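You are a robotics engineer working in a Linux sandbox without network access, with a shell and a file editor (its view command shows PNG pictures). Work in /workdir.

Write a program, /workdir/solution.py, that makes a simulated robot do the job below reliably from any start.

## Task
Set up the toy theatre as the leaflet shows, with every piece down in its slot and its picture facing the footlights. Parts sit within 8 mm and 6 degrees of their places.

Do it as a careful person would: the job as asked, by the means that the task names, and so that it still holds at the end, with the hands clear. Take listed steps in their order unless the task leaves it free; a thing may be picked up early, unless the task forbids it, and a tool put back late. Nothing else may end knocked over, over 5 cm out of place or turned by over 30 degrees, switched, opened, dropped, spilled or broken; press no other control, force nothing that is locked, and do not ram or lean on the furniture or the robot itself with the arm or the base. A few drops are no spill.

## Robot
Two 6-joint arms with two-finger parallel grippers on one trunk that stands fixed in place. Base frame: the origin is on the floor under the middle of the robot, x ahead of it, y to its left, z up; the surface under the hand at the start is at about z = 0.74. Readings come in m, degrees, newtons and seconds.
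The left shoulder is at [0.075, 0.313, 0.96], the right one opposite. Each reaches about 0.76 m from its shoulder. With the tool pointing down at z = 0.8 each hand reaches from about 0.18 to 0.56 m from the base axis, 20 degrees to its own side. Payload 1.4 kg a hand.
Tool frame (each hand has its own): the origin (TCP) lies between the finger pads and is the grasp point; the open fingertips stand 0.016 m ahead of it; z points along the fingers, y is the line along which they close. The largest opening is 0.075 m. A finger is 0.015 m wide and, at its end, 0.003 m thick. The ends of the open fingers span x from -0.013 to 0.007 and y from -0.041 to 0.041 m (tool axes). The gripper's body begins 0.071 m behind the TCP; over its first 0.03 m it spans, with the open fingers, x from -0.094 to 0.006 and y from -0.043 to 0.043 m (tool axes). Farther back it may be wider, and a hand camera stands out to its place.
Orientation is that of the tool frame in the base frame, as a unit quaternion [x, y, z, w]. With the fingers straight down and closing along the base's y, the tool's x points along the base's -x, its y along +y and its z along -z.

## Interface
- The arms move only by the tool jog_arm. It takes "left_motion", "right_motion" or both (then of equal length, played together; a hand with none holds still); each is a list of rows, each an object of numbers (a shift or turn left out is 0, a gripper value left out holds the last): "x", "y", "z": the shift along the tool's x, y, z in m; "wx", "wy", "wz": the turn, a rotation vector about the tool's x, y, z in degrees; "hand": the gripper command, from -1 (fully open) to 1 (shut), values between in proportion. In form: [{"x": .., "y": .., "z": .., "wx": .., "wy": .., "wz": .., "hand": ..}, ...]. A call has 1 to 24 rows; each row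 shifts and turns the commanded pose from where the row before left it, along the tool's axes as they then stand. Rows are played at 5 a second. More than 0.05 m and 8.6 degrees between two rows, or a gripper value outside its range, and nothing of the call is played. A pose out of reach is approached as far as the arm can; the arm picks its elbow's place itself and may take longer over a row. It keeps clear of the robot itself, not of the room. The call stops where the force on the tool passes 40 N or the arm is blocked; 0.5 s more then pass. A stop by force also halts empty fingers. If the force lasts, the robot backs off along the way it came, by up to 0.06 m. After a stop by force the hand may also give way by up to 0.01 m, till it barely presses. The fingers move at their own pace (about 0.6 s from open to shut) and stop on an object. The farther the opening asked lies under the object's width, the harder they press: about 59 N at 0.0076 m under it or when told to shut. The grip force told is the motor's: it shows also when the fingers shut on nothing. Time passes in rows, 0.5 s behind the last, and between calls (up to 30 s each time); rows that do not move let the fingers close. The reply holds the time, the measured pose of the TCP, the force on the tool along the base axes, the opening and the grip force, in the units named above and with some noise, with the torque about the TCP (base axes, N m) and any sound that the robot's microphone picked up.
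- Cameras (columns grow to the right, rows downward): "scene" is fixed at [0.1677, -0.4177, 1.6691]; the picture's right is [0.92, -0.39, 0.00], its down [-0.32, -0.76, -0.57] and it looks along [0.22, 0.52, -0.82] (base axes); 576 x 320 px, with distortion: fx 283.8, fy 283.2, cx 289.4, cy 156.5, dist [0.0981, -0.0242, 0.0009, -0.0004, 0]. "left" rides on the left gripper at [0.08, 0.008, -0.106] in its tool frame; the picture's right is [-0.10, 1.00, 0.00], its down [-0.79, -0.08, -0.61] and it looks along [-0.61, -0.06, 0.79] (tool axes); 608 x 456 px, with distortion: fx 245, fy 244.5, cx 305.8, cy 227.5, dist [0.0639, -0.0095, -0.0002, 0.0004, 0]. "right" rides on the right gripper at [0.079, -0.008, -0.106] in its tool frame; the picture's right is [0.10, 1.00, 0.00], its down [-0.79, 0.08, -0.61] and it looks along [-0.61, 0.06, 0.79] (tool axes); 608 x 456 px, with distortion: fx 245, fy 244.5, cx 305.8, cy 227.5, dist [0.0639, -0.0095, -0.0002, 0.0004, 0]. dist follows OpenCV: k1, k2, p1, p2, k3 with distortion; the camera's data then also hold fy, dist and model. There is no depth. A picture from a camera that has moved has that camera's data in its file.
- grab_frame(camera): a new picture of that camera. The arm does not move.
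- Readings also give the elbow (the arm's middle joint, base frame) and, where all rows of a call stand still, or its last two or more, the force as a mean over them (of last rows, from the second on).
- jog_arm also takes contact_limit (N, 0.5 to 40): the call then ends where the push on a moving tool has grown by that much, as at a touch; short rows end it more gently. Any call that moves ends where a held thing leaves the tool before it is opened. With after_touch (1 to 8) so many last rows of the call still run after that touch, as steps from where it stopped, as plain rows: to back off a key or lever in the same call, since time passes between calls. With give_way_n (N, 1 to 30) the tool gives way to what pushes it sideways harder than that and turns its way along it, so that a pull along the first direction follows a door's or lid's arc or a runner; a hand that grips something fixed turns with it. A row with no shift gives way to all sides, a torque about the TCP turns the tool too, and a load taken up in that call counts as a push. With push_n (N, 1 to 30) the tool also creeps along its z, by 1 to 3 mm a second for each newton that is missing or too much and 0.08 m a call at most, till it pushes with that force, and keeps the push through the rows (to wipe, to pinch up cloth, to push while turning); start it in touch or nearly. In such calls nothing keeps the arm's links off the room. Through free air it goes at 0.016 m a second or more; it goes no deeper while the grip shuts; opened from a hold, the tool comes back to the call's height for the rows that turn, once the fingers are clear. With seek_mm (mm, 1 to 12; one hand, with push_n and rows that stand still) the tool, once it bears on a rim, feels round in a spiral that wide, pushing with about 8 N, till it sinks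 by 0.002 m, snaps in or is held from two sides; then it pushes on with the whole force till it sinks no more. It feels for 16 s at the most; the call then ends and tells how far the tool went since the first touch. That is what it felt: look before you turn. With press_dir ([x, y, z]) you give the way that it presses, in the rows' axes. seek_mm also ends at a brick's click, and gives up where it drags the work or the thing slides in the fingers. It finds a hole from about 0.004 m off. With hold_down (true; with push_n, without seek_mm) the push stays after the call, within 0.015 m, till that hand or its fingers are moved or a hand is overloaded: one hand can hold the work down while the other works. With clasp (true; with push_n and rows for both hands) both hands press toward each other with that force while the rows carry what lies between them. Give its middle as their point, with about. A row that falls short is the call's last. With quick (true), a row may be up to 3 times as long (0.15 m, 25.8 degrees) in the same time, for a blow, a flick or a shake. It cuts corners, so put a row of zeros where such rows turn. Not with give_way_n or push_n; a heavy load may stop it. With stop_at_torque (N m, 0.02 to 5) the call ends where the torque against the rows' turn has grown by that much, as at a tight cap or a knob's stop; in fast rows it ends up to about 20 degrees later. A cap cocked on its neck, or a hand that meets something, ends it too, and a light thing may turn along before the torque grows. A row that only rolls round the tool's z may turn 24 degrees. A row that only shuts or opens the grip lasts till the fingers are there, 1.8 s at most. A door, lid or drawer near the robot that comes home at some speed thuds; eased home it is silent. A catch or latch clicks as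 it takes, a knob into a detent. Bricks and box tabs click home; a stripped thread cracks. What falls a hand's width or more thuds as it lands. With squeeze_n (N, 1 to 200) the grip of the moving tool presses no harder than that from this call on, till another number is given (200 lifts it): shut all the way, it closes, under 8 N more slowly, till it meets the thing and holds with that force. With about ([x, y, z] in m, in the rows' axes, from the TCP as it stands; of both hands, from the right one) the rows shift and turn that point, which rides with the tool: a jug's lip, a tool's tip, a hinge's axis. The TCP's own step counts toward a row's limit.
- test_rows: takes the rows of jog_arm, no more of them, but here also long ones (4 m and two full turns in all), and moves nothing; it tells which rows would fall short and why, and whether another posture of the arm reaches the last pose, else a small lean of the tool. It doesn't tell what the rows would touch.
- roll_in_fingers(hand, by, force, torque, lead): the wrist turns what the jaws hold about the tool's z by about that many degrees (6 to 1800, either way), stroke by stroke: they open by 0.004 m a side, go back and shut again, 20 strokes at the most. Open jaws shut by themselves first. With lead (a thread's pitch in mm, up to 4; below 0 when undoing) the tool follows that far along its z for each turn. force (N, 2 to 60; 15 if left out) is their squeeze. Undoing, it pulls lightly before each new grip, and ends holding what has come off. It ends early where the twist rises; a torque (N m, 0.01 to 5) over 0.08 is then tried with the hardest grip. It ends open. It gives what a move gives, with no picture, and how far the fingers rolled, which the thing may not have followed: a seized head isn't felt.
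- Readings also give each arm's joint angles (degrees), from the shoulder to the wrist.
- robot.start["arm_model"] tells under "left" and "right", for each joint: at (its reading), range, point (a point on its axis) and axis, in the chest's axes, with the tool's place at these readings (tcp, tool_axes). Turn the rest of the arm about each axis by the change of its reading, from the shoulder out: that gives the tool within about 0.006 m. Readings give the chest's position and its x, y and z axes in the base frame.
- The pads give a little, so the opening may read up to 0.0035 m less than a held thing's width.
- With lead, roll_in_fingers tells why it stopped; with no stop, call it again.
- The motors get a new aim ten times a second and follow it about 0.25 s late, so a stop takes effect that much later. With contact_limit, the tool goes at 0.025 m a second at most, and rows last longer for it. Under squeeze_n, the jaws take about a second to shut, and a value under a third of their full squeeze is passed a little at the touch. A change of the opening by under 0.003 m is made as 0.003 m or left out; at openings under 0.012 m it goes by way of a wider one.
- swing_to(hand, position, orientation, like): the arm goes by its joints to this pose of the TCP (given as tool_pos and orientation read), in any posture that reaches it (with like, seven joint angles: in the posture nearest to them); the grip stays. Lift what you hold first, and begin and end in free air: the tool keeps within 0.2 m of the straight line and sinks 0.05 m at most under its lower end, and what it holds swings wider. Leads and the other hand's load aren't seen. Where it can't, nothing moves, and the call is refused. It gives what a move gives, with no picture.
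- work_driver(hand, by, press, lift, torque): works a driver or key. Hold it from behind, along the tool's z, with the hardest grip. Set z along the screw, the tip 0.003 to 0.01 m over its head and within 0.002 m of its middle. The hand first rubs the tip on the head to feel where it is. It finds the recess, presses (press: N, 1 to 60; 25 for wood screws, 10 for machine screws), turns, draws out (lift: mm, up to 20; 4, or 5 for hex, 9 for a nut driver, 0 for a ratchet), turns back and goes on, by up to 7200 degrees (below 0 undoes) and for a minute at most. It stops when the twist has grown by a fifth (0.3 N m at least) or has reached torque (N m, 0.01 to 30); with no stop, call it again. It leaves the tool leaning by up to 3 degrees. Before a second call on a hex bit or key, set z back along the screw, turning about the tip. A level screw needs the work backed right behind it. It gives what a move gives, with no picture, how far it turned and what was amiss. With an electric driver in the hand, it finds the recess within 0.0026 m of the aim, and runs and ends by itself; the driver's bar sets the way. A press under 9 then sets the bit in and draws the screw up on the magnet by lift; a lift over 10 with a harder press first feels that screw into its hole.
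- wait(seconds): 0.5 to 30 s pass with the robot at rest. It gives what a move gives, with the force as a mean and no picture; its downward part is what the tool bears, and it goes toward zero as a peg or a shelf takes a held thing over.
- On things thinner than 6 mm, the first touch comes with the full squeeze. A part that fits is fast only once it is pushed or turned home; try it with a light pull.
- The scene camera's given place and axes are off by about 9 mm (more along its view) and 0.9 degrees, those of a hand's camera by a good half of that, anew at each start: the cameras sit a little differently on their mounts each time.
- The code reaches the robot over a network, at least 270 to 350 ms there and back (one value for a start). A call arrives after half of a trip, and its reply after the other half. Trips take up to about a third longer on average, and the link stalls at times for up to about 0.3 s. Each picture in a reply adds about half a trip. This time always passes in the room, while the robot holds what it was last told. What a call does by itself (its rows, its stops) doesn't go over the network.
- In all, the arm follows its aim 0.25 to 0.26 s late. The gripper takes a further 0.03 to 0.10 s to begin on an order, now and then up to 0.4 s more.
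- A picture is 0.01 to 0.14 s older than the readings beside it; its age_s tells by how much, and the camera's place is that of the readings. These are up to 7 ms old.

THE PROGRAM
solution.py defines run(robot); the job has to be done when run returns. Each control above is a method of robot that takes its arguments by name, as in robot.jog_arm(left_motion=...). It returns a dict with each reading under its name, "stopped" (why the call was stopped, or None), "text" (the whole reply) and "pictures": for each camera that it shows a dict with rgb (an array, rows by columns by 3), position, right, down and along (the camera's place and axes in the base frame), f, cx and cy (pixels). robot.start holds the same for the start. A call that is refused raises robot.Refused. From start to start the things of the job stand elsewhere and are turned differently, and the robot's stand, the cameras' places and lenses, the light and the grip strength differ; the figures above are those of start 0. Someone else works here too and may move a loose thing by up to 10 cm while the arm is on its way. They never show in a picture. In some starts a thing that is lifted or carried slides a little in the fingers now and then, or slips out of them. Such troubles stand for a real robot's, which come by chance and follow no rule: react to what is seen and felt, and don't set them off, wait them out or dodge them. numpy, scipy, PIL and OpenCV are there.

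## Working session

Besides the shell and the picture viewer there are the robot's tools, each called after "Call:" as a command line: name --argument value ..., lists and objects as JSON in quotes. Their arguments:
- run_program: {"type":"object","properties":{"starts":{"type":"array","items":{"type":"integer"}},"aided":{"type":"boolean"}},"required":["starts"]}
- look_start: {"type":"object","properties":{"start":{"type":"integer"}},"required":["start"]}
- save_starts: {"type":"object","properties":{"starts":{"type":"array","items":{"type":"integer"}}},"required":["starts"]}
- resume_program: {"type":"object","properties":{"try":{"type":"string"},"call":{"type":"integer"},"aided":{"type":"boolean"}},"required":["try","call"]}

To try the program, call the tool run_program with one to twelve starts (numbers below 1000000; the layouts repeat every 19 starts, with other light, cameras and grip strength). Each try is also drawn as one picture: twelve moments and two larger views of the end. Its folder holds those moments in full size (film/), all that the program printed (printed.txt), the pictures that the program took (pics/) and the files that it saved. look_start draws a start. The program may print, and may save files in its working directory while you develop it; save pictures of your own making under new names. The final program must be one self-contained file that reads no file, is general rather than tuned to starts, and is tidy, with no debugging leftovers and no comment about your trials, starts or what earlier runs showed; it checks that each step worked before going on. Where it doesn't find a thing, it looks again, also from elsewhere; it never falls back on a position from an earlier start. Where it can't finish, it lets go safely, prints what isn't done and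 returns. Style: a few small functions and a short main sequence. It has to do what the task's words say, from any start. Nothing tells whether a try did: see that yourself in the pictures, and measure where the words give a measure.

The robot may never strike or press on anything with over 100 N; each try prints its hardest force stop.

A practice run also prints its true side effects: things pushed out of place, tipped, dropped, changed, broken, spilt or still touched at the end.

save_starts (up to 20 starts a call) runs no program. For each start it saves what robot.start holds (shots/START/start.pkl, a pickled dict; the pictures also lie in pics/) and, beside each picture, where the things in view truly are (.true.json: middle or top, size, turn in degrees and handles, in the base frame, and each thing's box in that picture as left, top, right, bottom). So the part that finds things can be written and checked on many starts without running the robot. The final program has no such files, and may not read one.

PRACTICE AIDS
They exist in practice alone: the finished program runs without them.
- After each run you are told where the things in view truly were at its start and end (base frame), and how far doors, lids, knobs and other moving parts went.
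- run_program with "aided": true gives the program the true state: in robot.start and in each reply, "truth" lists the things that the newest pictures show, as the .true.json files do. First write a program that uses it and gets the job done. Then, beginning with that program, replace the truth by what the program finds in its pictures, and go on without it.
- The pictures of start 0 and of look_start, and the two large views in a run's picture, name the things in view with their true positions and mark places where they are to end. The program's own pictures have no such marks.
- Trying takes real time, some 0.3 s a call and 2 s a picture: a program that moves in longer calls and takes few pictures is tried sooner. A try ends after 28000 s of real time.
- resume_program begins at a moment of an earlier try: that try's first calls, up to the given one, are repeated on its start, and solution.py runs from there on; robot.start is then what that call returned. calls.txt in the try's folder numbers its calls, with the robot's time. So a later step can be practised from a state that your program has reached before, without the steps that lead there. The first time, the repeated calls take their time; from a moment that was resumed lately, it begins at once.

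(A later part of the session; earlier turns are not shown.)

```bash
cd /workdir && cat src/80_grips* src/99_main*
```

```text
# ---------------------------------------------------------------- choosing grips
# Costs come in arrays with a row for each arm and a column for each grip. What can't be done costs infinity.

REGRIP, HANDOVER = 5.0, 9.0


def tool_at(point, y, z):
    pose = rigid(point)
    pose[:3, :3] = np.c_[np.cross(y, z), y, z]
    return pose


def face_grips(shape):
    """Grips that pinch a cutout by its faces: the best one for each slant of the hand and each stretch of the outline."""
    spots = np.stack(np.meshgrid(np.arange(-0.14, 0.141, 0.004), np.arange(0.006, 0.2, 0.004), [0.0]), -1).reshape(-1, 3)
    spots = spots[np.abs(shape.read(shape.field, spots) + 0.005) < 0.01]
    pad = np.stack(np.meshgrid([-0.009, -0.003, 0.003], [0.0], [-0.006, 0.001, 0.008, 0.014]), -1).reshape(-1, 3)
    hand, best = hand_balls(0.005), {}
    for slant, flip in product(range(-110, 111, 10), (1, -1)):
        turn = tool_at(np.zeros(3), flip * UP, np.array([np.sin(slant * DEG), -np.cos(slant * DEG), 0]))
        cover = np.mean(shape.read(shape.field, spots[:, None] + carried(turn, pad)) < -0.001, 1)
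        balls = spots[:, None] + carried(turn, hand[:, :3])
        body = (shape.distance(balls) - hand[:, 3])[:, hand[:, 2] < -0.06].min(1)
        over_foot = (balls[..., 1] - hand[:, 3]).min(1)
        faults = 3 * (1 - cover) + 12 * np.abs(spots[:, 0]) + 0.003 * abs(slant) + 0.008 / np.clip(over_foot, MM, 0.02)
        for i in sorted(np.flatnonzero((cover > 0.45) & (body > 0.008) & (over_foot > 0.004)), key=lambda i: -faults[i]):
            best[(slant, flip, *np.round(10 * spots[i, :2] / norm(shape.high - shape.low)))] = shifted(turn, spots[i]), faults[i], 0.005
    return best.values()


def lamp_grips():
    """Grips that take a footlight by its barrel or else by its bulb."""
    kinds = [(slant, 0.0075, 0.0125, 0, 2 * LAMP.RADIUS) for slant in (*range(-80, -40, 5), *range(-40, 81, 10))]
    kinds += [(slant, LAMP.BULB, 0.012, 4, 2 * LAMP.BULB_RADIUS) for slant in range(-40, 41, 10)]
    return [(rigid((0, height, 0), (0, 0, slant * DEG)) @ tool_at((0, back, 0), UP, [0, -1, 0]), fault + 0.01 * abs(slant), width)
            for slant, height, back, fault, width in kinds]


class Part:
    """Something to be seated: its place on the stage, the turns that leave it as it is, and its grips (tool poses in its own axes)."""

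    def __init__(self, name, place):
        self.name, self.shape, self.seat = name, SHAPES[name], standing(*place)
        self.is_lamp, self.depth = self.shape is LAMP, -self.shape.low[1]
        self.turns = np.array([rigid(turn=(0, turn * DEG, 0)) for turn in range(0, 360 if self.is_lamp else 1, 10)])
        self.grips, self.faults, self.widths = map(np.array, zip(*(lamp_grips() if self.is_lamp else face_grips(self.shape))))
        self.points = self.shape.balls()[0]
        self.feet = self.points[self.points[:, 1] < self.points[:, 1].min() + MM]

    @contextmanager
    def trying(self, index):
        """A grip that leads to trouble, and those like it, become less likely to be chosen again."""
        try:
            yield
        except Trouble:
            grip = self.grips[index]
            self.faults += 1.5 * ((norm(self.grips[:, :3, 3] - grip[:3, 3]) < 0.02) & (self.grips[:, :3, 2] @ grip[:3, 2] > 0.96))
            raise

    def handover_costs(self, grip):
        """For each grip, the cost of taking it while the other hand has the given one."""
        hand = hand_balls(0.005 + AJAR)
        theirs = hand[:, :3] @ np.swapaxes(self.grips[:, :3, :3], 1, 2) + self.grips[:, None, :3, 3]
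        gaps = (cdist(theirs.reshape(-1, 3), carried(grip, hand[:, :3])) - hand[:, 3]).min(1)
        gaps = (gaps.reshape(len(theirs), -1) - hand[:, 3]).min(1)
        return np.where(gaps > 0.012, HANDOVER + 0.08 / np.clip(gaps, MM, 0.05), np.inf)

    @cached_property
    def all_handover_costs(self):
        return np.array([self.handover_costs(grip) for grip in self.grips])


def strain(space, poses):
    """What speaks against each column of tool poses: nearness to a joint's limit or to a thing."""
    q = space.arm.reach(poses)
    room, clear = space.arm.room(q).min(0), np.zeros(q.shape[1])
    reached = room > 2 * DEG
    clear[reached] = space.clearance(q[:, reached].reshape(-1, 6)).reshape(len(q), -1).min(0)
    return np.where(clear > 1.5 * MM, 10 * MM / np.maximum(clear, MM) + 8 * DEG / np.maximum(room, DEG), np.inf)


def working_strain(arm, part, tools):
    """The strain of taking a part, or of leaving it, with the tool at each of these poses."""
    space = Space(arm, None, part.widths.max() + AJAR, without=arm.scene.things[part.name])
    poses = np.array([tools, shifted(tools, UP * (part.depth + 0.008)), tools @ BACK_OFF]).reshape(3, -1, 4, 4)
    return strain(space, poses).reshape(tools.shape[:-2])


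def costs_at(shop, part, pose):
    return np.array([working_strain(arm, part, pose @ part.turns[:, None] @ part.grips).min(0) for arm in shop.arms.values()])


def best_turn(arm, part, pose, grip):
    """The strain of one grip on a part at a pose, and the turn of the part that suits it best."""
    costs = working_strain(arm, part, pose @ part.turns @ grip)
    return costs.min(), part.turns[np.argmin(costs)]


def gap_around(shop, points, but):
    return min(shape.distance(carried(inverse(pose), points)).min()
               for shape, pose in [(thing.shape, thing.pose()) for thing in shop.things.values() if thing not in but] + [STAND])


def rests(shop, part):
    """Where a part can wait while the grip is changed: a free slot that fits it, or for a footlight the table. Boards and poses on them."""
    thing = shop.things[part.name]
    if part.is_lamp:
        places = [(None, rigid((x, y, TABLE_Z + LAMP.RADIUS), (0, 0, RNG.uniform(0, 2 * np.pi))))
                  for x, y in thing.pose()[:2, 3] * [0, 0.6] + RNG.uniform((0.22, -0.3), (0.5, 0.3), (250, 2))]
    else:
        tabs = CUTOUTS[part.name].tabs
        places = [(shop.things[board], standing(x + middle, y) @ rigid(turn=(0, turn, 0)))
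                  for piece in CUTOUTS.values() for middle, length in piece.tabs if len(tabs) == 1 and 0 <= length - tabs[0][1] <= 10
                  for board, x, y in (piece.stock, ('stage', *piece.seat)) for turn in (0, np.pi)]
    return [(board, pose) for board, pose in places
            if gap_around(shop, carried(on_board(board, pose), part.points), (thing, board)) > 0.015 + 0.02 * part.is_lamp][:60]


def on_board(board, pose):
    return board.pose() @ pose if board else pose


def by_rests(shop, part, seating):
    """For each rest: its board and pose, the costs of leaving the part there, and the cost of going on from there to the seat."""
    for board, pose in rests(shop, part):
        leaving = costs_at(shop, part, on_board(board, pose))
        yield board, pose, leaving, REGRIP + (board is shop.things['stage']) + (leaving + part.faults + seating).min()


def with_handover(part, seating):
    return np.minimum(seating, (part.all_handover_costs + (part.faults + seating[::-1])[:, None]).min(2))


def first_grip(shop, part):
    """The cost of the cheapest way from where a part is to its seat, and the arm and the index of the grip that it begins with."""
    taking = costs_at(shop, part, shop.things[part.name].pose()) + part.faults
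    onward = seating = costs_at(shop, part, shop.things['stage'].pose() @ part.seat)
    if np.isfinite(taking.min()) and (taking + onward).min() > taking.min() + seating.min() + REGRIP:
        onward = np.min([seating] + [leaving + rest for _, _, leaving, rest in by_rests(shop, part, seating)], 0)
    for handovers in (1, 2):
        if not part.is_lamp and (taking + onward).min() > taking.min() + seating.min() + handovers * HANDOVER + 2:
            onward = with_handover(part, onward)
    side, index = np.unravel_index(np.argmin(taking + onward), taking.shape)
    return (taking + onward).min(), list(shop.arms.values())[side], index


def random_poses(low, high, count):
    poses = np.tile(np.eye(4), (count, 1, 1))
    poses[:, :3, :3], poses[:, :3, 3] = Rotation.from_quat(RNG.standard_normal((count, 4))).as_matrix(), RNG.uniform(low, high, (count, 3))
    return poses


def meeting(giver, taker, grip):
    """A posture in which one arm holds a thing out so that the other can take it with this grip."""
    thing = giver.load
    tools = random_poses((0.22, -0.25, 0.88), (0.5, 0.25, 1.2), 60000)
    ways = [np.array([poses, poses @ BACK_OFF]) for poses in (tools, tools @ thing.local @ grip)]
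    postures = [arm.reach(way) for arm, way in zip((giver, taker), ways)]
    room = np.minimum(giver.room(postures[0]), taker.room(postures[1])).min(0)
    good = np.argsort(-room)[:min(250, (room > 5 * DEG).sum())]
    spaces = Space(giver), Space(taker, None, 0.005 + AJAR, without=thing)
    costs = sum(3 * strain(space, way[:, good]) for space, way in zip(spaces, ways)) + norm((postures[0][0, good] - giver.q) * LEVERS)
    for i in good[np.argsort(costs)][:np.isfinite(costs).sum()]:
        (mine, radii), theirs = giver.balls(postures[0][:, i]), taker.balls(postures[1][:, i], 0.005 + AJAR)
        radii = radii + 0.015 * (np.arange(len(radii)) >= len(radii) - LINK_BALLS)
        if gap_between((mine.reshape(-1, 3), np.tile(radii, 2)), (theirs[0].reshape(-1, 3), np.tile(theirs[1], 2))) > 0.008:
            return postures[0][0, i]
    raise Trouble('the hands have no place to meet')


# ---------------------------------------------------------------- the job

def share_out_sockets(shop, lamps):
    """Gives each footlight the socket that makes the two easiest to seat."""
    def effort(places):
        for lamp, place in zip(lamps, places):
            lamp.seat = standing(*place)
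        return sum(min(first_grip(shop, lamp)[0], 100) for lamp in lamps)

    effort(min(permutations(LAMP_SEATS), key=effort))


def advance(shop, parts, left):
    """Takes the next step with the first of the parts that are left. Tells whether that part is now seated."""
    part = left[0]
    find_boards(shop)
    for name in LAMPS:
        if name not in shop.things:
            find_lamp(shop, name)
    arm = shop.holding(shop.things[part.name])
    if arm:
        return carry_on(shop, arm, part)
    if part is parts[0]:
        share_out_sockets(shop, parts[:2])
    if not part.is_lamp:
        bring_within_reach(shop, parts, left)
    take(shop, part)
    return False


def install(shop, parts, left):
    """Works on the first of the parts that are left until it is seated. Tells whether that came about."""
    for _ in range(16):
        try:
            if advance(shop, parts, left):
                return True
        except Trouble as trouble:
            print(f'{left[0].name}: {trouble}')
            shop.recover()
    return False


def finish(shop, left):
    """Lays down what a hand still holds, and takes both hands away."""
    for arm in shop.arms.values():
        try:
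            if arm.load:
                put_aside(shop, arm, left[0])
            shop.rest(arm)
        except Trouble as trouble:
            print(f'The {arm.side} hand could not be cleared: {trouble}')


def run(robot):
    shop = Workshop(robot)
    parts = [Part(name, place) for name, place in zip(LAMPS, LAMP_SEATS)] + [Part(name, piece.seat) for name, piece in CUTOUTS.items()]
    left = list(parts)
    for camera in ('scene', 'left', 'right'):
        shop.look(camera, robot.start['pictures'][camera])
    survey(shop)
    while left and install(shop, parts, left):
        left.pop(0)
    finish(shop, left)
    print('Not done: ' + ', '.join(part.name for part in left) if left else 'The theatre is set up.')
```

```bash
cd /workdir && cat src/90_actions* dev.py build.py oracle.py
```

```text
# ---------------------------------------------------------------- handling things

TAPS = np.array([(0, 0), (0, 0), (0, 1.5), (0, -1.5), (1.5, 0), (-1.5, 0), (0, 3), (0, -3)]) * MM
IN_HAND = spread([1.2, 0.2, 1.2], [0.3, 1.2, 0.3])


def near(shop, arm, tool):
    """Brings an arm to the open space that is nearest to a tool pose."""
    q = arm.reach(tool)
    if arm.room(q) < 0:
        raise Trouble(f'a place is beyond the {arm.side} arm')
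    shop.go(arm, way_out(Space(arm, shop.other(arm) if shop.other(arm).load else None), q)[0][-1])


def grasp(shop, arm, part, index):
    """Shuts a hand on a part, and returns the grip as it came out."""
    thing = shop.things[part.name]
    grip = best_turn(arm, part, thing.pose(), part.grips[index])[1] @ part.grips[index]
    arm.set_gap(part.widths[index] + AJAR)
    near(shop, arm, thing.pose() @ grip @ BACK_OFF)
    view = shop.look(arm.side)
    if not shop.holding(thing):
        confirm(shop, view, thing)
    shop.go(arm, arm.reach(thing.pose() @ grip @ BACK_OFF))
    shop.look(arm.side)
    arm.line(thing.pose() @ grip, 0.005)
    arm.set_gap(0)
    if abs(arm.gap + MM - part.widths[index]) > 2.2 * MM:
        arm.release()
        confirm(shop, shop.look(arm.side), thing)
        raise Trouble(f'the fingers missed the {part.name}')
    miss = twist_between(thing.pose() @ grip, arm.pose()) * [1, 0, 1, 0, 1, 0]
    return grip @ rigid(miss[:3], miss[3:])


def hold(arm, thing, grip):
    thing.put(arm.link, inverse(grip), spread(0, 2 * (thing.shape is LAMP)))
    thing.doubt(IN_HAND, arm.pose())
    arm.load = thing
    arm.servo.doubt(0.15 * DEG)


def take(shop, part):
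    cost, arm, index = first_grip(shop, part)
    if np.isinf(cost):
        raise Trouble(f'the {part.name} cannot be reached')
    with part.trying(index):
        hold(arm, shop.things[part.name], grasp(shop, arm, part, index))
        arm.line(shifted(arm.pose(), UP * (part.depth + 0.008)), 0.004, free=False)


def hand_over(shop, giver, part, index):
    thing, taker = giver.load, shop.other(giver)
    with part.trying(index):
        shop.go(giver, meeting(giver, taker, part.grips[index]))
        confirm(shop, examine(shop, taker, part, thing.pose()), thing)
        hold(taker, thing, grasp(shop, taker, part, index))
        giver.release()


def lay_down(shop, arm, part, pose):
    thing = arm.load
    pose = pose @ best_turn(arm, part, pose, inverse(thing.local))[1]
    near(shop, arm, shifted(pose @ inverse(thing.local), UP * 0.015))
    shop.look(arm.side)
    arm.line([shifted(pose @ inverse(thing.local), UP * z) for z in (0.015, MM)], 0.004)
    put_loose(shop.scene, part.name, pose).may_have_slid(3, 6)
    arm.release()


def raised(part, pose, place):
    """How far the highest of a part's feet is over the bottom of its slot."""
    return (carried(pose, part.feet) - carried(place, part.feet))[:, 2].max()


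def insert(shop, arm, part, board, place):
    """Lowers a held part into a slot, lightly, while the other hand watches. Where it meets the rim, it is lifted and tried again."""
    def tool(height, aside=(0, 0)):
        return board.pose() @ rigid((*aside, height)) @ place @ turn @ inverse(thing.local)

    def left_to_go():
        return raised(part, thing.pose(), board.pose() @ place)

    thing, other, hover = arm.load, shop.other(arm), part.depth + 0.008
    turn = best_turn(arm, part, board.pose() @ place, inverse(thing.local))[1]
    near(shop, arm, tool(hover))
    confirm(shop, shop.look(arm.side), board)
    confirm(shop, examine(shop, other, part, tool(part.depth) @ thing.local, arm.reach(tool(part.depth))), thing)
    if np.isinf(working_strain(arm, part, tool(0))):
        raise Trouble(f'the {part.name} has shifted in the fingers')
    shop.go(arm, arm.reach(tool(hover)))
    for aside in TAPS:
        shop.look(other.side)
        confirm(shop, shop.look(arm.side), board)
        arm.line([tool(part.depth + 0.004, aside), tool(part.depth - 0.01, aside)], 0.003, free=False)
        shop.look(other.side)
        if left_to_go() < part.depth - 0.0065:
            arm.line(tool(-MM), 0.003, free=False)
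            if left_to_go() < 0.005:
                thing.put(board, place, IN_SLOT)
                arm.release()
                return check_slot(shop, part, board, place)
        arm.line(shifted(arm.pose(), UP * (hover - left_to_go())), 0.004, free=False)
    raise Trouble(f'the {part.name} does not go into its slot')


def check_slot(shop, part, board, place):
    """Measures whether a part has come to rest down in a slot."""
    thing = shop.things[part.name]
    arms = sorted(shop.arms.values(), key=lambda arm: -norm(arm.pose()[:3, 3] - thing.pose()[:3, 3]))
    for attempt, arm in enumerate(arms[:1] + arms[::-1]):
        thing.put(board, place, spread([2, 4, 1], 1.5))
        view = examine(shop, arm, part, thing.pose()) if attempt else shop.look(arm.side)
        confirm(shop, view, board)
        if view.shares.get(thing, 0) > 0.65:
            if raised(part, thing.local, place) > 0.004 or norm(carried(thing.local, part.points) - carried(place, part.points)).max() > 0.008:
                raise Trouble(f'the {part.name} is not down in its slot')
            thing.put(board, shifted(place, [thing.local[0, 3] - place[0, 3], 0, 0]), IN_SLOT)
            return
    shop.lose(thing)
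    raise Trouble(f'the {part.name} is not seen in its slot')


def carry_on(shop, arm, part):
    """Seats a held part, or else changes the grip in the cheapest way. Tells whether the part is seated."""
    stage, grip = shop.things['stage'], inverse(arm.load.local)
    direct = best_turn(arm, part, stage.pose() @ part.seat, grip)[0]
    options = [(direct, insert, (stage, part.seat))]
    if direct > REGRIP:
        seating = costs_at(shop, part, stage.pose() @ part.seat)
        options += [(best_turn(arm, part, on_board(board, pose), grip)[0] + rest, *((insert, (board, pose)) if board else (lay_down, (pose,))))
                    for board, pose, _, rest in by_rests(shop, part, seating)]
        for handovers in (1, 2):
            if not part.is_lamp and min(option[0] for option in options) > seating.min() + handovers * HANDOVER + 2:
                onward = with_handover(part, seating) if handovers > 1 else seating
                costs = part.handover_costs(grip) + part.faults + onward[list(SIDES).index(shop.other(arm).side)]
                options.append((costs.min(), hand_over, (np.argmin(costs),)))
    cost, action, arguments = best = min(options, key=lambda option: option[0])
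    if np.isinf(cost):
        raise Trouble(f'the {part.name} cannot be brought to its slot')
    action(shop, arm, part, *arguments)
    return best is options[0]


def put_aside(shop, arm, part):
    """Leaves a held part on a free spot of the table, as low down as the grip allows."""
    poses = random_poses((0.2, -0.55, 0), (0.55, 0.55, 0), 4000)
    poses[:, 2, 3] = TABLE_Z + (LAMP.RADIUS if part.is_lamp else 0.003) - (poses[:, 2, :3] @ part.points.T).min(1)
    heights = poses[:, 2, 3] + poses[:, 2, :3] @ part.points.mean(0)
    costs = strain(Space(arm), shifted(poses @ inverse(arm.load.local), UP * 0.006)[None]) + 100 * heights
    if np.isinf(costs.min()):
        raise Trouble(f'there is no room for the {part.name}')
    lay_down(shop, arm, part, poses[np.argmin(costs)])


# ---------------------------------------------------------------- bringing a board within reach

SLIDE_LIMIT, TURN_LIMIT = 0.042, 22


def awkwardness(shop, board, parts, enough=np.inf):
    """How far it goes beyond an easy reach to take the remaining parts from a board, or to seat them on it, each in its turn."""
    before, stage, total = shop.scene.state(), shop.things['stage'], 0
    for part in parts:
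        thing = shop.things[part.name]
        if board in (stage, thing.parent) and total < enough:
            costs = costs_at(shop, part, stage.pose() @ part.seat if board is stage else thing.pose()) + part.faults - part.faults.min()
            total += np.clip(costs.min() - 3.5, 0, 15)
        thing.parent, thing.local = stage, part.seat
    shop.scene.restore(before)
    return total


def slides_freely(shop, board, goal):
    moving, way = shop.scene.with_riders(board), twist_between(board.pose(), goal)
    points = np.vstack([board.shape.edges(None)[0][::5]] + [carried(thing.local, thing.shape.balls()[0]) for thing in moving[1:]])
    gaps = [gap_around(shop, carried(board.pose() @ rigid(way[:3] * t, way[3:] * t), points), moving) for t in np.linspace(0, 1, 4)]
    return min(gaps) > min(gaps[0] - MM, 0.01)


def best_handle(shop, board, goal, parts):
    """The cost of sliding a board by a cutout that stands in it, with the arm, that part and the index of the grip.

    The pinch bears little torque, so the grip should lie on the line along which the table's friction acts.
    """
    start, way, options = board.pose(), twist_between(board.pose(), goal), [(np.inf,)]
    pull = np.r_[way[:2], 0.15 ** 2 * way[5]] / np.hypot(norm(way[:2]), 0.15 * way[5])
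    for part, arm in product(parts, shop.arms.values()):
        thing = shop.things.get(part.name)
        if thing and thing.parent is board and not part.is_lamp:
            x, y, height = (thing.local @ part.grips)[:, :3, 3].T
            costs = part.faults / 3 + 60 * np.abs(pull[2] - x * pull[1] + y * pull[0]) + 40 * height
            for board.local in (goal, start):
                tools = thing.pose() @ part.grips
                costs += strain(Space(arm, None, 0.005 + AJAR, without=thing), np.array([tools, tools @ BACK_OFF]))
            options.append((costs.min(), arm, part, np.argmin(costs)))
    return min(options, key=lambda option: option[0])


def better_place(shop, board, parts, left):
    """A place close to a board's own from which its parts are easier to reach, and the handle to slide it by; or None."""
    start, home, best = board.pose(), shop.homes[board.name], None
    least = awkwardness(shop, board, left)
    shifts = [np.zeros(3)] + [size * SLIDE_LIMIT * np.array([-np.cos(a), np.sin(a), 0]) for size in (0.5, 1) for a in np.arange(-2, 3) * 35 * DEG]
    for shift, turn in product(shifts if least > 2 else [], np.array([0, -0.5, 0.5, -1, 1]) * TURN_LIMIT * DEG):
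        goal = shifted(home @ rigid(turn=(0, 0, turn)), shift)
        if norm(twist_between(start, goal) * [1, 1, 0, 0, 0, 0.15]) > 0.01 and slides_freely(shop, board, goal):
            board.local = goal
            cost = 1 + awkwardness(shop, board, left, least)
            board.local = start
            handle = best_handle(shop, board, goal, parts) if cost < least else (np.inf,)
            if cost + handle[0] / 4 < least:
                least, best = cost + handle[0] / 4, (goal, *handle[1:])
    return best


def slide(shop, board, goal, arm, part, index):
    """Slides a board over the table. The soft arm lags behind its aim, so the aim is carried on by what is still missing."""
    with part.trying(index):
        grasp(shop, arm, part, index)
    held, lead = inverse(board.pose()) @ arm.pose(), np.eye(4)
    try:
        for _ in range(3):
            arm.line(goal @ lead @ held, 0.003, free=False)
            x, y, _, _, _, turn = twist_between(board.pose(), arm.pose() @ inverse(held))
            board.local = board.local @ rigid((x, y, 0), (0, 0, turn))
            board.may_have_slid(6, 3)
            confirm(shop, shop.look(arm.side), board)
            x, y, _, _, _, turn = twist_between(board.pose(), goal)
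            if np.hypot(x, y) < 0.004 and abs(turn) < 2.5 * DEG:
                break
            lead = lead @ rigid(0.7 * np.clip([x, y, 0], -0.015, 0.015), (0, 0, 0.7 * np.clip(turn, -8 * DEG, 8 * DEG)))
    finally:
        arm.line(arm.pose(), free=False)
        arm.release()
        board.may_have_slid(2, 1)
    shop.look(arm.side)


def bring_within_reach(shop, parts, left):
    for name in ('stage', 'left holder', 'right holder'):
        plan = better_place(shop, shop.things[name], parts, left)
        if plan:
            slide(shop, shop.things[name], *plan)
import pickle, time as _time, os, traceback, builtins
np.set_printoptions(linewidth=200, suppress=True, precision=2)
class Recorder:
    def __init__(self, robot):
        self.robot, self.start, self.Refused, self.log, self.t = robot, robot.start, robot.Refused, [('start', {}, self.strip(robot.start))], 0
    def strip(self, r):
        return dict(r, pictures={c: {k: v for k, v in p.items() if k != 'rgb'} for c, p in r.get('pictures', {}).items()})
    def __getattr__(self, name):
        def call(**kw):
            try: r = getattr(self.robot, name)(**kw)
            except self.robot.Refused as e:
                self.log.append((name, kw, dict(refused=str(e)))); raise
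            self.log.append((name, kw, self.strip(r))); self.t = r.get('time_s', self.t)
            if r.get('stopped') or 'heard' in r.get('text', '').lower() or 'sound' in r.get('text', '').lower(): say('!!', r.get('stopped'), '|', r['text'].split('time_s')[0][-300:].replace('\n', ' '))
            return r
        return call
    def save(self): pickle.dump(self.log, open('log.pkl', 'wb'))
def overlay(view, name):
    im = cv2.resize(np.uint8(np.clip(view.rgb * (0.7 + 0.3 * view.clear[..., None]), 0, 255)), None, fx=1.5, fy=1.5, interpolation=cv2.INTER_CUBIC)
    for f in view.__dict__.get('fits', []):
        for s, g in zip(view.project(f.edges.points()), f.good):
            cv2.circle(im, (int((s[0] + .5) * 24 - 8), int((s[1] + .5) * 24 - 8)), 10, (0, 255, 0) if g else (255, 0, 255), -1, cv2.LINE_AA, 4)
    cv2.imwrite(name, im[..., ::-1], [cv2.IMWRITE_JPEG_QUALITY, 85])
_accept = View.accept
def _logged_accept(self, fit):
    self.__dict__.setdefault('fits', []).append(fit); _accept(self, fit)
View.accept = _logged_accept
_look = Workshop.look
def _logged_look(self, camera, *a, **k):
    view = _look(self, camera, *a, **k); n = len(self.robot.log) - 1
    loads = {a.load for a in self.arms.values()}
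    say(f'look {camera}', ' '.join(f'{m.name[:7]}:{f:.2f}' for m, f in view.shares.items() if m.parent is None or m in loads or f < .65), 'LOST' * bool(self.lost), *self.lost,
        *[f'grip{mmdeg(twist_between(_GRIP[0], inverse(t.local)))}' for t in loads if t and _GRIP], *[f'seat{where(self)}' for t in loads if t and _PART])
    if hasattr(view, 'rgb'): overlay(view, f'v{n:03d}_{camera}.jpg')
    return view
Workshop.look = _logged_look
_REC, _GRIP, _PART = [], [], []
def where(shop):
    part, board, place = _PART; return mmdeg(twist_between(board.pose() @ place, shop.things[part.name].pose()))
def say(*a):
    r = _REC[0]
    with open('dev.txt', 'a') as f: builtins.print(f'[{len(r.log) - 1} {r.t:.0f}s]', *a, file=f)
def print(*a):
    say('PRINT', *a); builtins.print(f'[{len(_REC[0].log) - 1}]', *a)
def mmdeg(t): return np.round(t / spread(1, 1), 1)
def _brief(x):
    if isinstance(x, Arm): return x.side
    if isinstance(x, (Part, Frame)): return x.name
    if isinstance(x, np.ndarray) and x.shape == (4, 4): return f'{np.round(x[:3, 3] * 1000)}'
    if isinstance(x, tuple): return '(' + ' '.join(map(_brief, x)) + ')'
    if isinstance(x, (float, np.floating)): return f'{x:.3g}'
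    if isinstance(x, (str, int, np.integer, bool, np.bool_)): return str(x)
    return '-' if x is None else ''
def _trace(name, result=False):
    f = globals()[name]
    def g(*a, **k):
        if name == 'insert': _PART[:] = a[2:5]
        if name in ('take', 'hand_over', 'lay_down'): _PART[:] = []
        if name == 'hold': _GRIP[:] = [a[2]]
        if name == 'grasp': G = a[2].grips[a[3]]; say('  grip', np.round(G[:3, 3] * 1000), 'z', G[:3, 2], 'y', G[:3, 1])
        if not result: say(name.upper(), *map(_brief, a))
        t = _time.process_time(); out = f(*a, **k)
        if name == 'grasp': say('  got', mmdeg(twist_between(G, out)), 'gap', a[1].gap)
        if result and (out is not None or name != 'better_place'): say(' ', name, *map(_brief, a), '->', _brief(out), f'cpu {_time.process_time() - t:.1f}')
        return out
    globals()[name] = g
for _n in ('take', 'hand_over', 'lay_down', 'insert', 'slide', 'find_lamp', 'finish', 'grasp', 'hold', 'check_slot'): _trace(_n)
for _n in ('first_grip', 'better_place', 'search_lamp', 'raised'): _trace(_n, True)
_line = Arm.line
def _logged_line(self, goals, *a, **k):
    _line(self, goals, *a, **k); e = np.reshape(goals, (-1, 4, 4))[-1]
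    say('  line', self.side, 'miss', np.round((self.pose()[:3, 3] - e[:3, 3]) * 1000, 1), mmdeg(twist_between(e, self.pose()))[3:], 'F', self.reading.get(self.side + '_force'))
Arm.line = _logged_line
def recorded(body):
    def run(robot):
        rec = Recorder(robot); _REC[:] = [rec]; t = _time.time()
        try: body(rec)
        except Exception: say(traceback.format_exc()); builtins.print(traceback.format_exc()[-900:])
        rec.save(); builtins.print('calls', len(rec.log), 'robot', round(rec.t), 'real', round(_time.time() - t), 'cpu', round(_time.process_time()))
    return run
run = recorded(run)
import sys,glob
def source(upto='99'):
    return ''.join(open(f).read() for f in sorted(glob.glob('/workdir/src/*.py')) if f.split('/')[-1][:2]<=upto).rstrip('\n')+'\n'
if __name__=='__main__':
    s=source()
    open('/workdir/core.py','w').write(s)
    for extra in sys.argv[1:]: s+='\n\n'+open(extra).read()
    open('/workdir/solution.py','w').write(s)
    print(len(s.splitlines()),'lines')
"""Planning test: kinematic robot, true poses instead of pictures."""
import sys, os, shutil, pickle, json, build, numpy as np
from types import SimpleNamespace
class Refused(Exception): pass
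def go(s):
    d=f'/workdir/tmp/or{s}'; shutil.rmtree(d,ignore_errors=True); os.makedirs(d); os.chdir(d)
    C={}; exec(compile(build.source(),'core.py','exec'),C); g=SimpleNamespace(**C)
    start=pickle.load(open(f'/workdir/shots/{s}/start.pkl','rb'))
    things={}
    for c in ('scene','left','right'):
        for x in json.load(open(f'/workdir/shots/{s}/pics/000_{c}.true.json'))['things']: things[x['name'],tuple(x['centre'])]=x
    shops=[]
    class Mock:
        def __init__(m):
            m.Refused=Refused; m.start=start; m.r=dict(start); m.t=0
            m.T={c:g.tool_pose(c,g.read_posture(c,start)) for c in g.SIDES}
        def jog_arm(m,**k):
            for c in m.T:
                for row in k.get(c+'_motion',[]):
                    v=lambda n:row.get(n,0); m.t+=.2
                    m.T[c]=m.T[c]@g.rigid((v('x'),v('y'),v('z')),np.radians([v('wx'),v('wy'),v('wz')]))
                    if 'hand' in row: m.r[c+'_finger_gap']=max(W[0]-.001,(1-row['hand'])*.0375)
                q=np.degrees(g.joint_angles(c,m.T[c])); sg=g.SIDES[c]
                m.r[c+'_joint angles']=[-sg*q[0],q[1],0,q[2],q[3],90+sg*q[4],-sg*q[5]]; m.r[c+'_tool_pos']=m.T[c][:3,3]
            m.t+=1; m.r.update(time_s=m.t,pictures={},text='',stopped=None); return dict(m.r)
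    W=[0]
    _grasp=C['grasp']
    def grasp(shop,arm,part,index): W[0]=part.widths[index]; return _grasp(shop,arm,part,index)
    C['grasp']=grasp
    g.Servo.lead=lambda self,ways:0*ways
    real_look=g.Workshop.look
    def look(shop,camera,picture=None):
        if picture is not None:
            real_look(shop,camera,picture)
            if camera=='right':
                L=[x for x in things.values() if 'foot' in x['name']]
                if len(L)<2: L.append(dict(centre=[.6,.3,.76]))
                for n,x in zip(g.LAMPS,L):
                    c=x['centre']
                    g.put_loose(shop.scene,n,g.rigid((c[0],c[1],g.TABLE_Z+g.LAMP.PEG),(np.pi/2,0,0)) if c[2]>.757 else g.rigid(c,(0,0,x['yaw']*g.DEG))@g.rigid((0,-.006,0)))
        v=SimpleNamespace(shares={t:1. for t in shop.things.values()})
        if camera!='scene' and picture is None:
            arm=shop.arms[camera]; eye=(arm.pose()@arm.camera.local)
        return v
    g.Workshop.look=look
    _vp=C['viewpoint']
    def vp(*a):
        q,seen=_vp(*a); C['say'](f'  viewpoint {a[0].arm.side} worth {seen.mean():.2f} seen {(seen>0).mean():.2f}'); return q,seen
    C['viewpoint']=vp
    exec(compile(open('/workdir/dev.py').read(),'dev.py','exec'),C)
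    import io,contextlib
    o=io.StringIO()
    with contextlib.redirect_stdout(o): C['run'](Mock())
    L=open('dev.txt').read().splitlines()
    ev=[' '.join(l.split()[2:]) for l in L if any(k in l for k in ('HAND_OVER','SLIDE','LAY_DOWN'))]
    ins=[' '.join(l.split()[3:]) for l in L if 'INSERT' in l]; ev+=['REST '+a for a,b in zip(ins,ins[1:]) if a.split()[1]==b.split()[1]]
    vw=[l.split()[-3] for l in L if 'viewpoint' in l]
    return f'== {s}: '+' | '.join(ev)+'\n   views '+' '.join(vw)+'\n   '+'\n   '.join(dict.fromkeys(o.getvalue().strip().splitlines()))[-900:]
if __name__=='__main__':
    from multiprocessing import Pool
    with Pool(2,maxtasksperchild=1) as P:
        for r in P.imap(go,list(map(int,sys.argv[1:])) or range(19)): print(r,flush=True)
```

```bash
cd /workdir && python3 build.py dev.py && cat lg.py m4.py
```

```text
2010 lines
import pickle,sys
L=pickle.load(open(sys.argv[1]+'/log.pkl','rb'))
for i in map(int,sys.argv[2:]):
    print('---',i,L[i][0],{k:(len(v) if isinstance(v,list) else v) for k,v in L[i][1].items()}); print('\n'.join(l for l in L[i][2].get('text',str(L[i][2])).split('\n') if not l.startswith(('chest','head'))))
import sys,cv2,numpy as np
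fs=sys.argv[2:]; ims=[cv2.imread(f) for f in fs]
h=max(i.shape[0] for i in ims); w=max(i.shape[1] for i in ims)
cols=2 if len(ims)<=4 else 3
sc=min(1,1800/(cols*w))
out=np.zeros((int(h*sc)*((len(ims)+cols-1)//cols),int(w*sc)*cols,3),np.uint8)
for k,(f,i) in enumerate(zip(fs,ims)):
    i=cv2.resize(i,(int(i.shape[1]*sc),int(i.shape[0]*sc)),interpolation=cv2.INTER_AREA); cv2.putText(i,f.split('/')[-1],(5,16),0,.55,(0,255,255),1)
    y,x=k//cols*int(h*sc),k%cols*int(w*sc); out[y:y+i.shape[0],x:x+i.shape[1]]=i
cv2.imwrite(sys.argv[1],out)
```

Call:
run_program --starts '[0]'

```text
start 0: the program ran to its end; ended at 1355 s after 748 calls; force stops 0; side effects: none; picture: runs/012_start0/film.png
truly, at the start (base frame, m): theatre stage middle [0.435, 0.128, 0.764], turned 174.0 degrees; blue wave cutout middle [0.399, 0.505, 0.786], turned -98.0 degrees; ship cutout middle [0.322, -0.114, 0.81], turned -85.0 degrees; teal wave cutout middle [0.332, -0.243, 0.775], turned -85.0 degrees; lighthouse cutout middle [0.392, -0.238, 0.829], turned -85.0 degrees; castle cutout middle [0.466, 0.557, 0.826], turned -98.0 degrees; tree cutout middle [0.451, 0.438, 0.834], turned -98.0 degrees; cliff cutout middle [0.382, -0.118, 0.832], turned -85.0 degrees; sky backdrop middle [0.518, 0.489, 0.841], turned -98.0 degrees; theatre arch middle [0.447, -0.173, 0.858], turned -85.0 degrees; brass footlight middle [0.547, 0.3, 0.76], turned 51.0 degrees; brass footlight middle [0.499, -0.06, 0.76], turned -116.0 degrees; scenery holder middle [0.357, -0.18, 0.756], turned -85.0 degrees; scenery holder middle [0.429, 0.501, 0.756], turned -98.0 degrees
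truly, at the end (base frame, m): theatre stage middle [0.435, 0.128, 0.764], turned 174.0 degrees; blue wave cutout middle [0.429, 0.068, 0.802], turned 174.0 degrees; ship cutout middle [0.427, 0.103, 0.826], turned 174.0 degrees; teal wave cutout middle [0.435, 0.136, 0.791], turned 174.0 degrees; lighthouse cutout middle [0.517, 0.059, 0.845], turned 174.0 degrees; castle cutout middle [0.341, 0.077, 0.842], turned 174.0 degrees; tree cutout middle [0.339, 0.174, 0.85], turned 174.0 degrees; cliff cutout middle [0.539, 0.154, 0.848], turned 174.0 degrees; sky backdrop middle [0.425, 0.033, 0.857], turned 174.0 degrees; theatre arch middle [0.443, 0.2, 0.874], turned 174.0 degrees; brass footlight middle [0.505, 0.222, 0.794], turned 131.0 degrees; scenery holder middle [0.429, 0.501, 0.756], turned -98.0 degrees; scenery holder middle [0.357, -0.18, 0.756], turned -85.0 degrees
[39] first footlight: the second footlight was not found
[101] first footlight: the first footlight does not go into its slot
[242] teal wave: the teal wave does not go into its slot
[289] teal wave: the teal wave does not go into its slot
[335] teal wave: the teal wave does not go into its slot
[381] teal wave: the teal wave does not go into its slot
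[428] teal wave: the teal wave does not go into its slot
[501] ship: the ship is not seen in the hand
[505] ship: the ship is not seen in the hand
[509] ship: the ship is not seen in the hand
[513] ship: the ship is not seen in the hand
[517] ship: the ship is not seen in the hand
[521] ship: the ship is not seen in the hand
[748] The theatre is set up.
calls 749 robot 1355 real 1535 cpu 223
```

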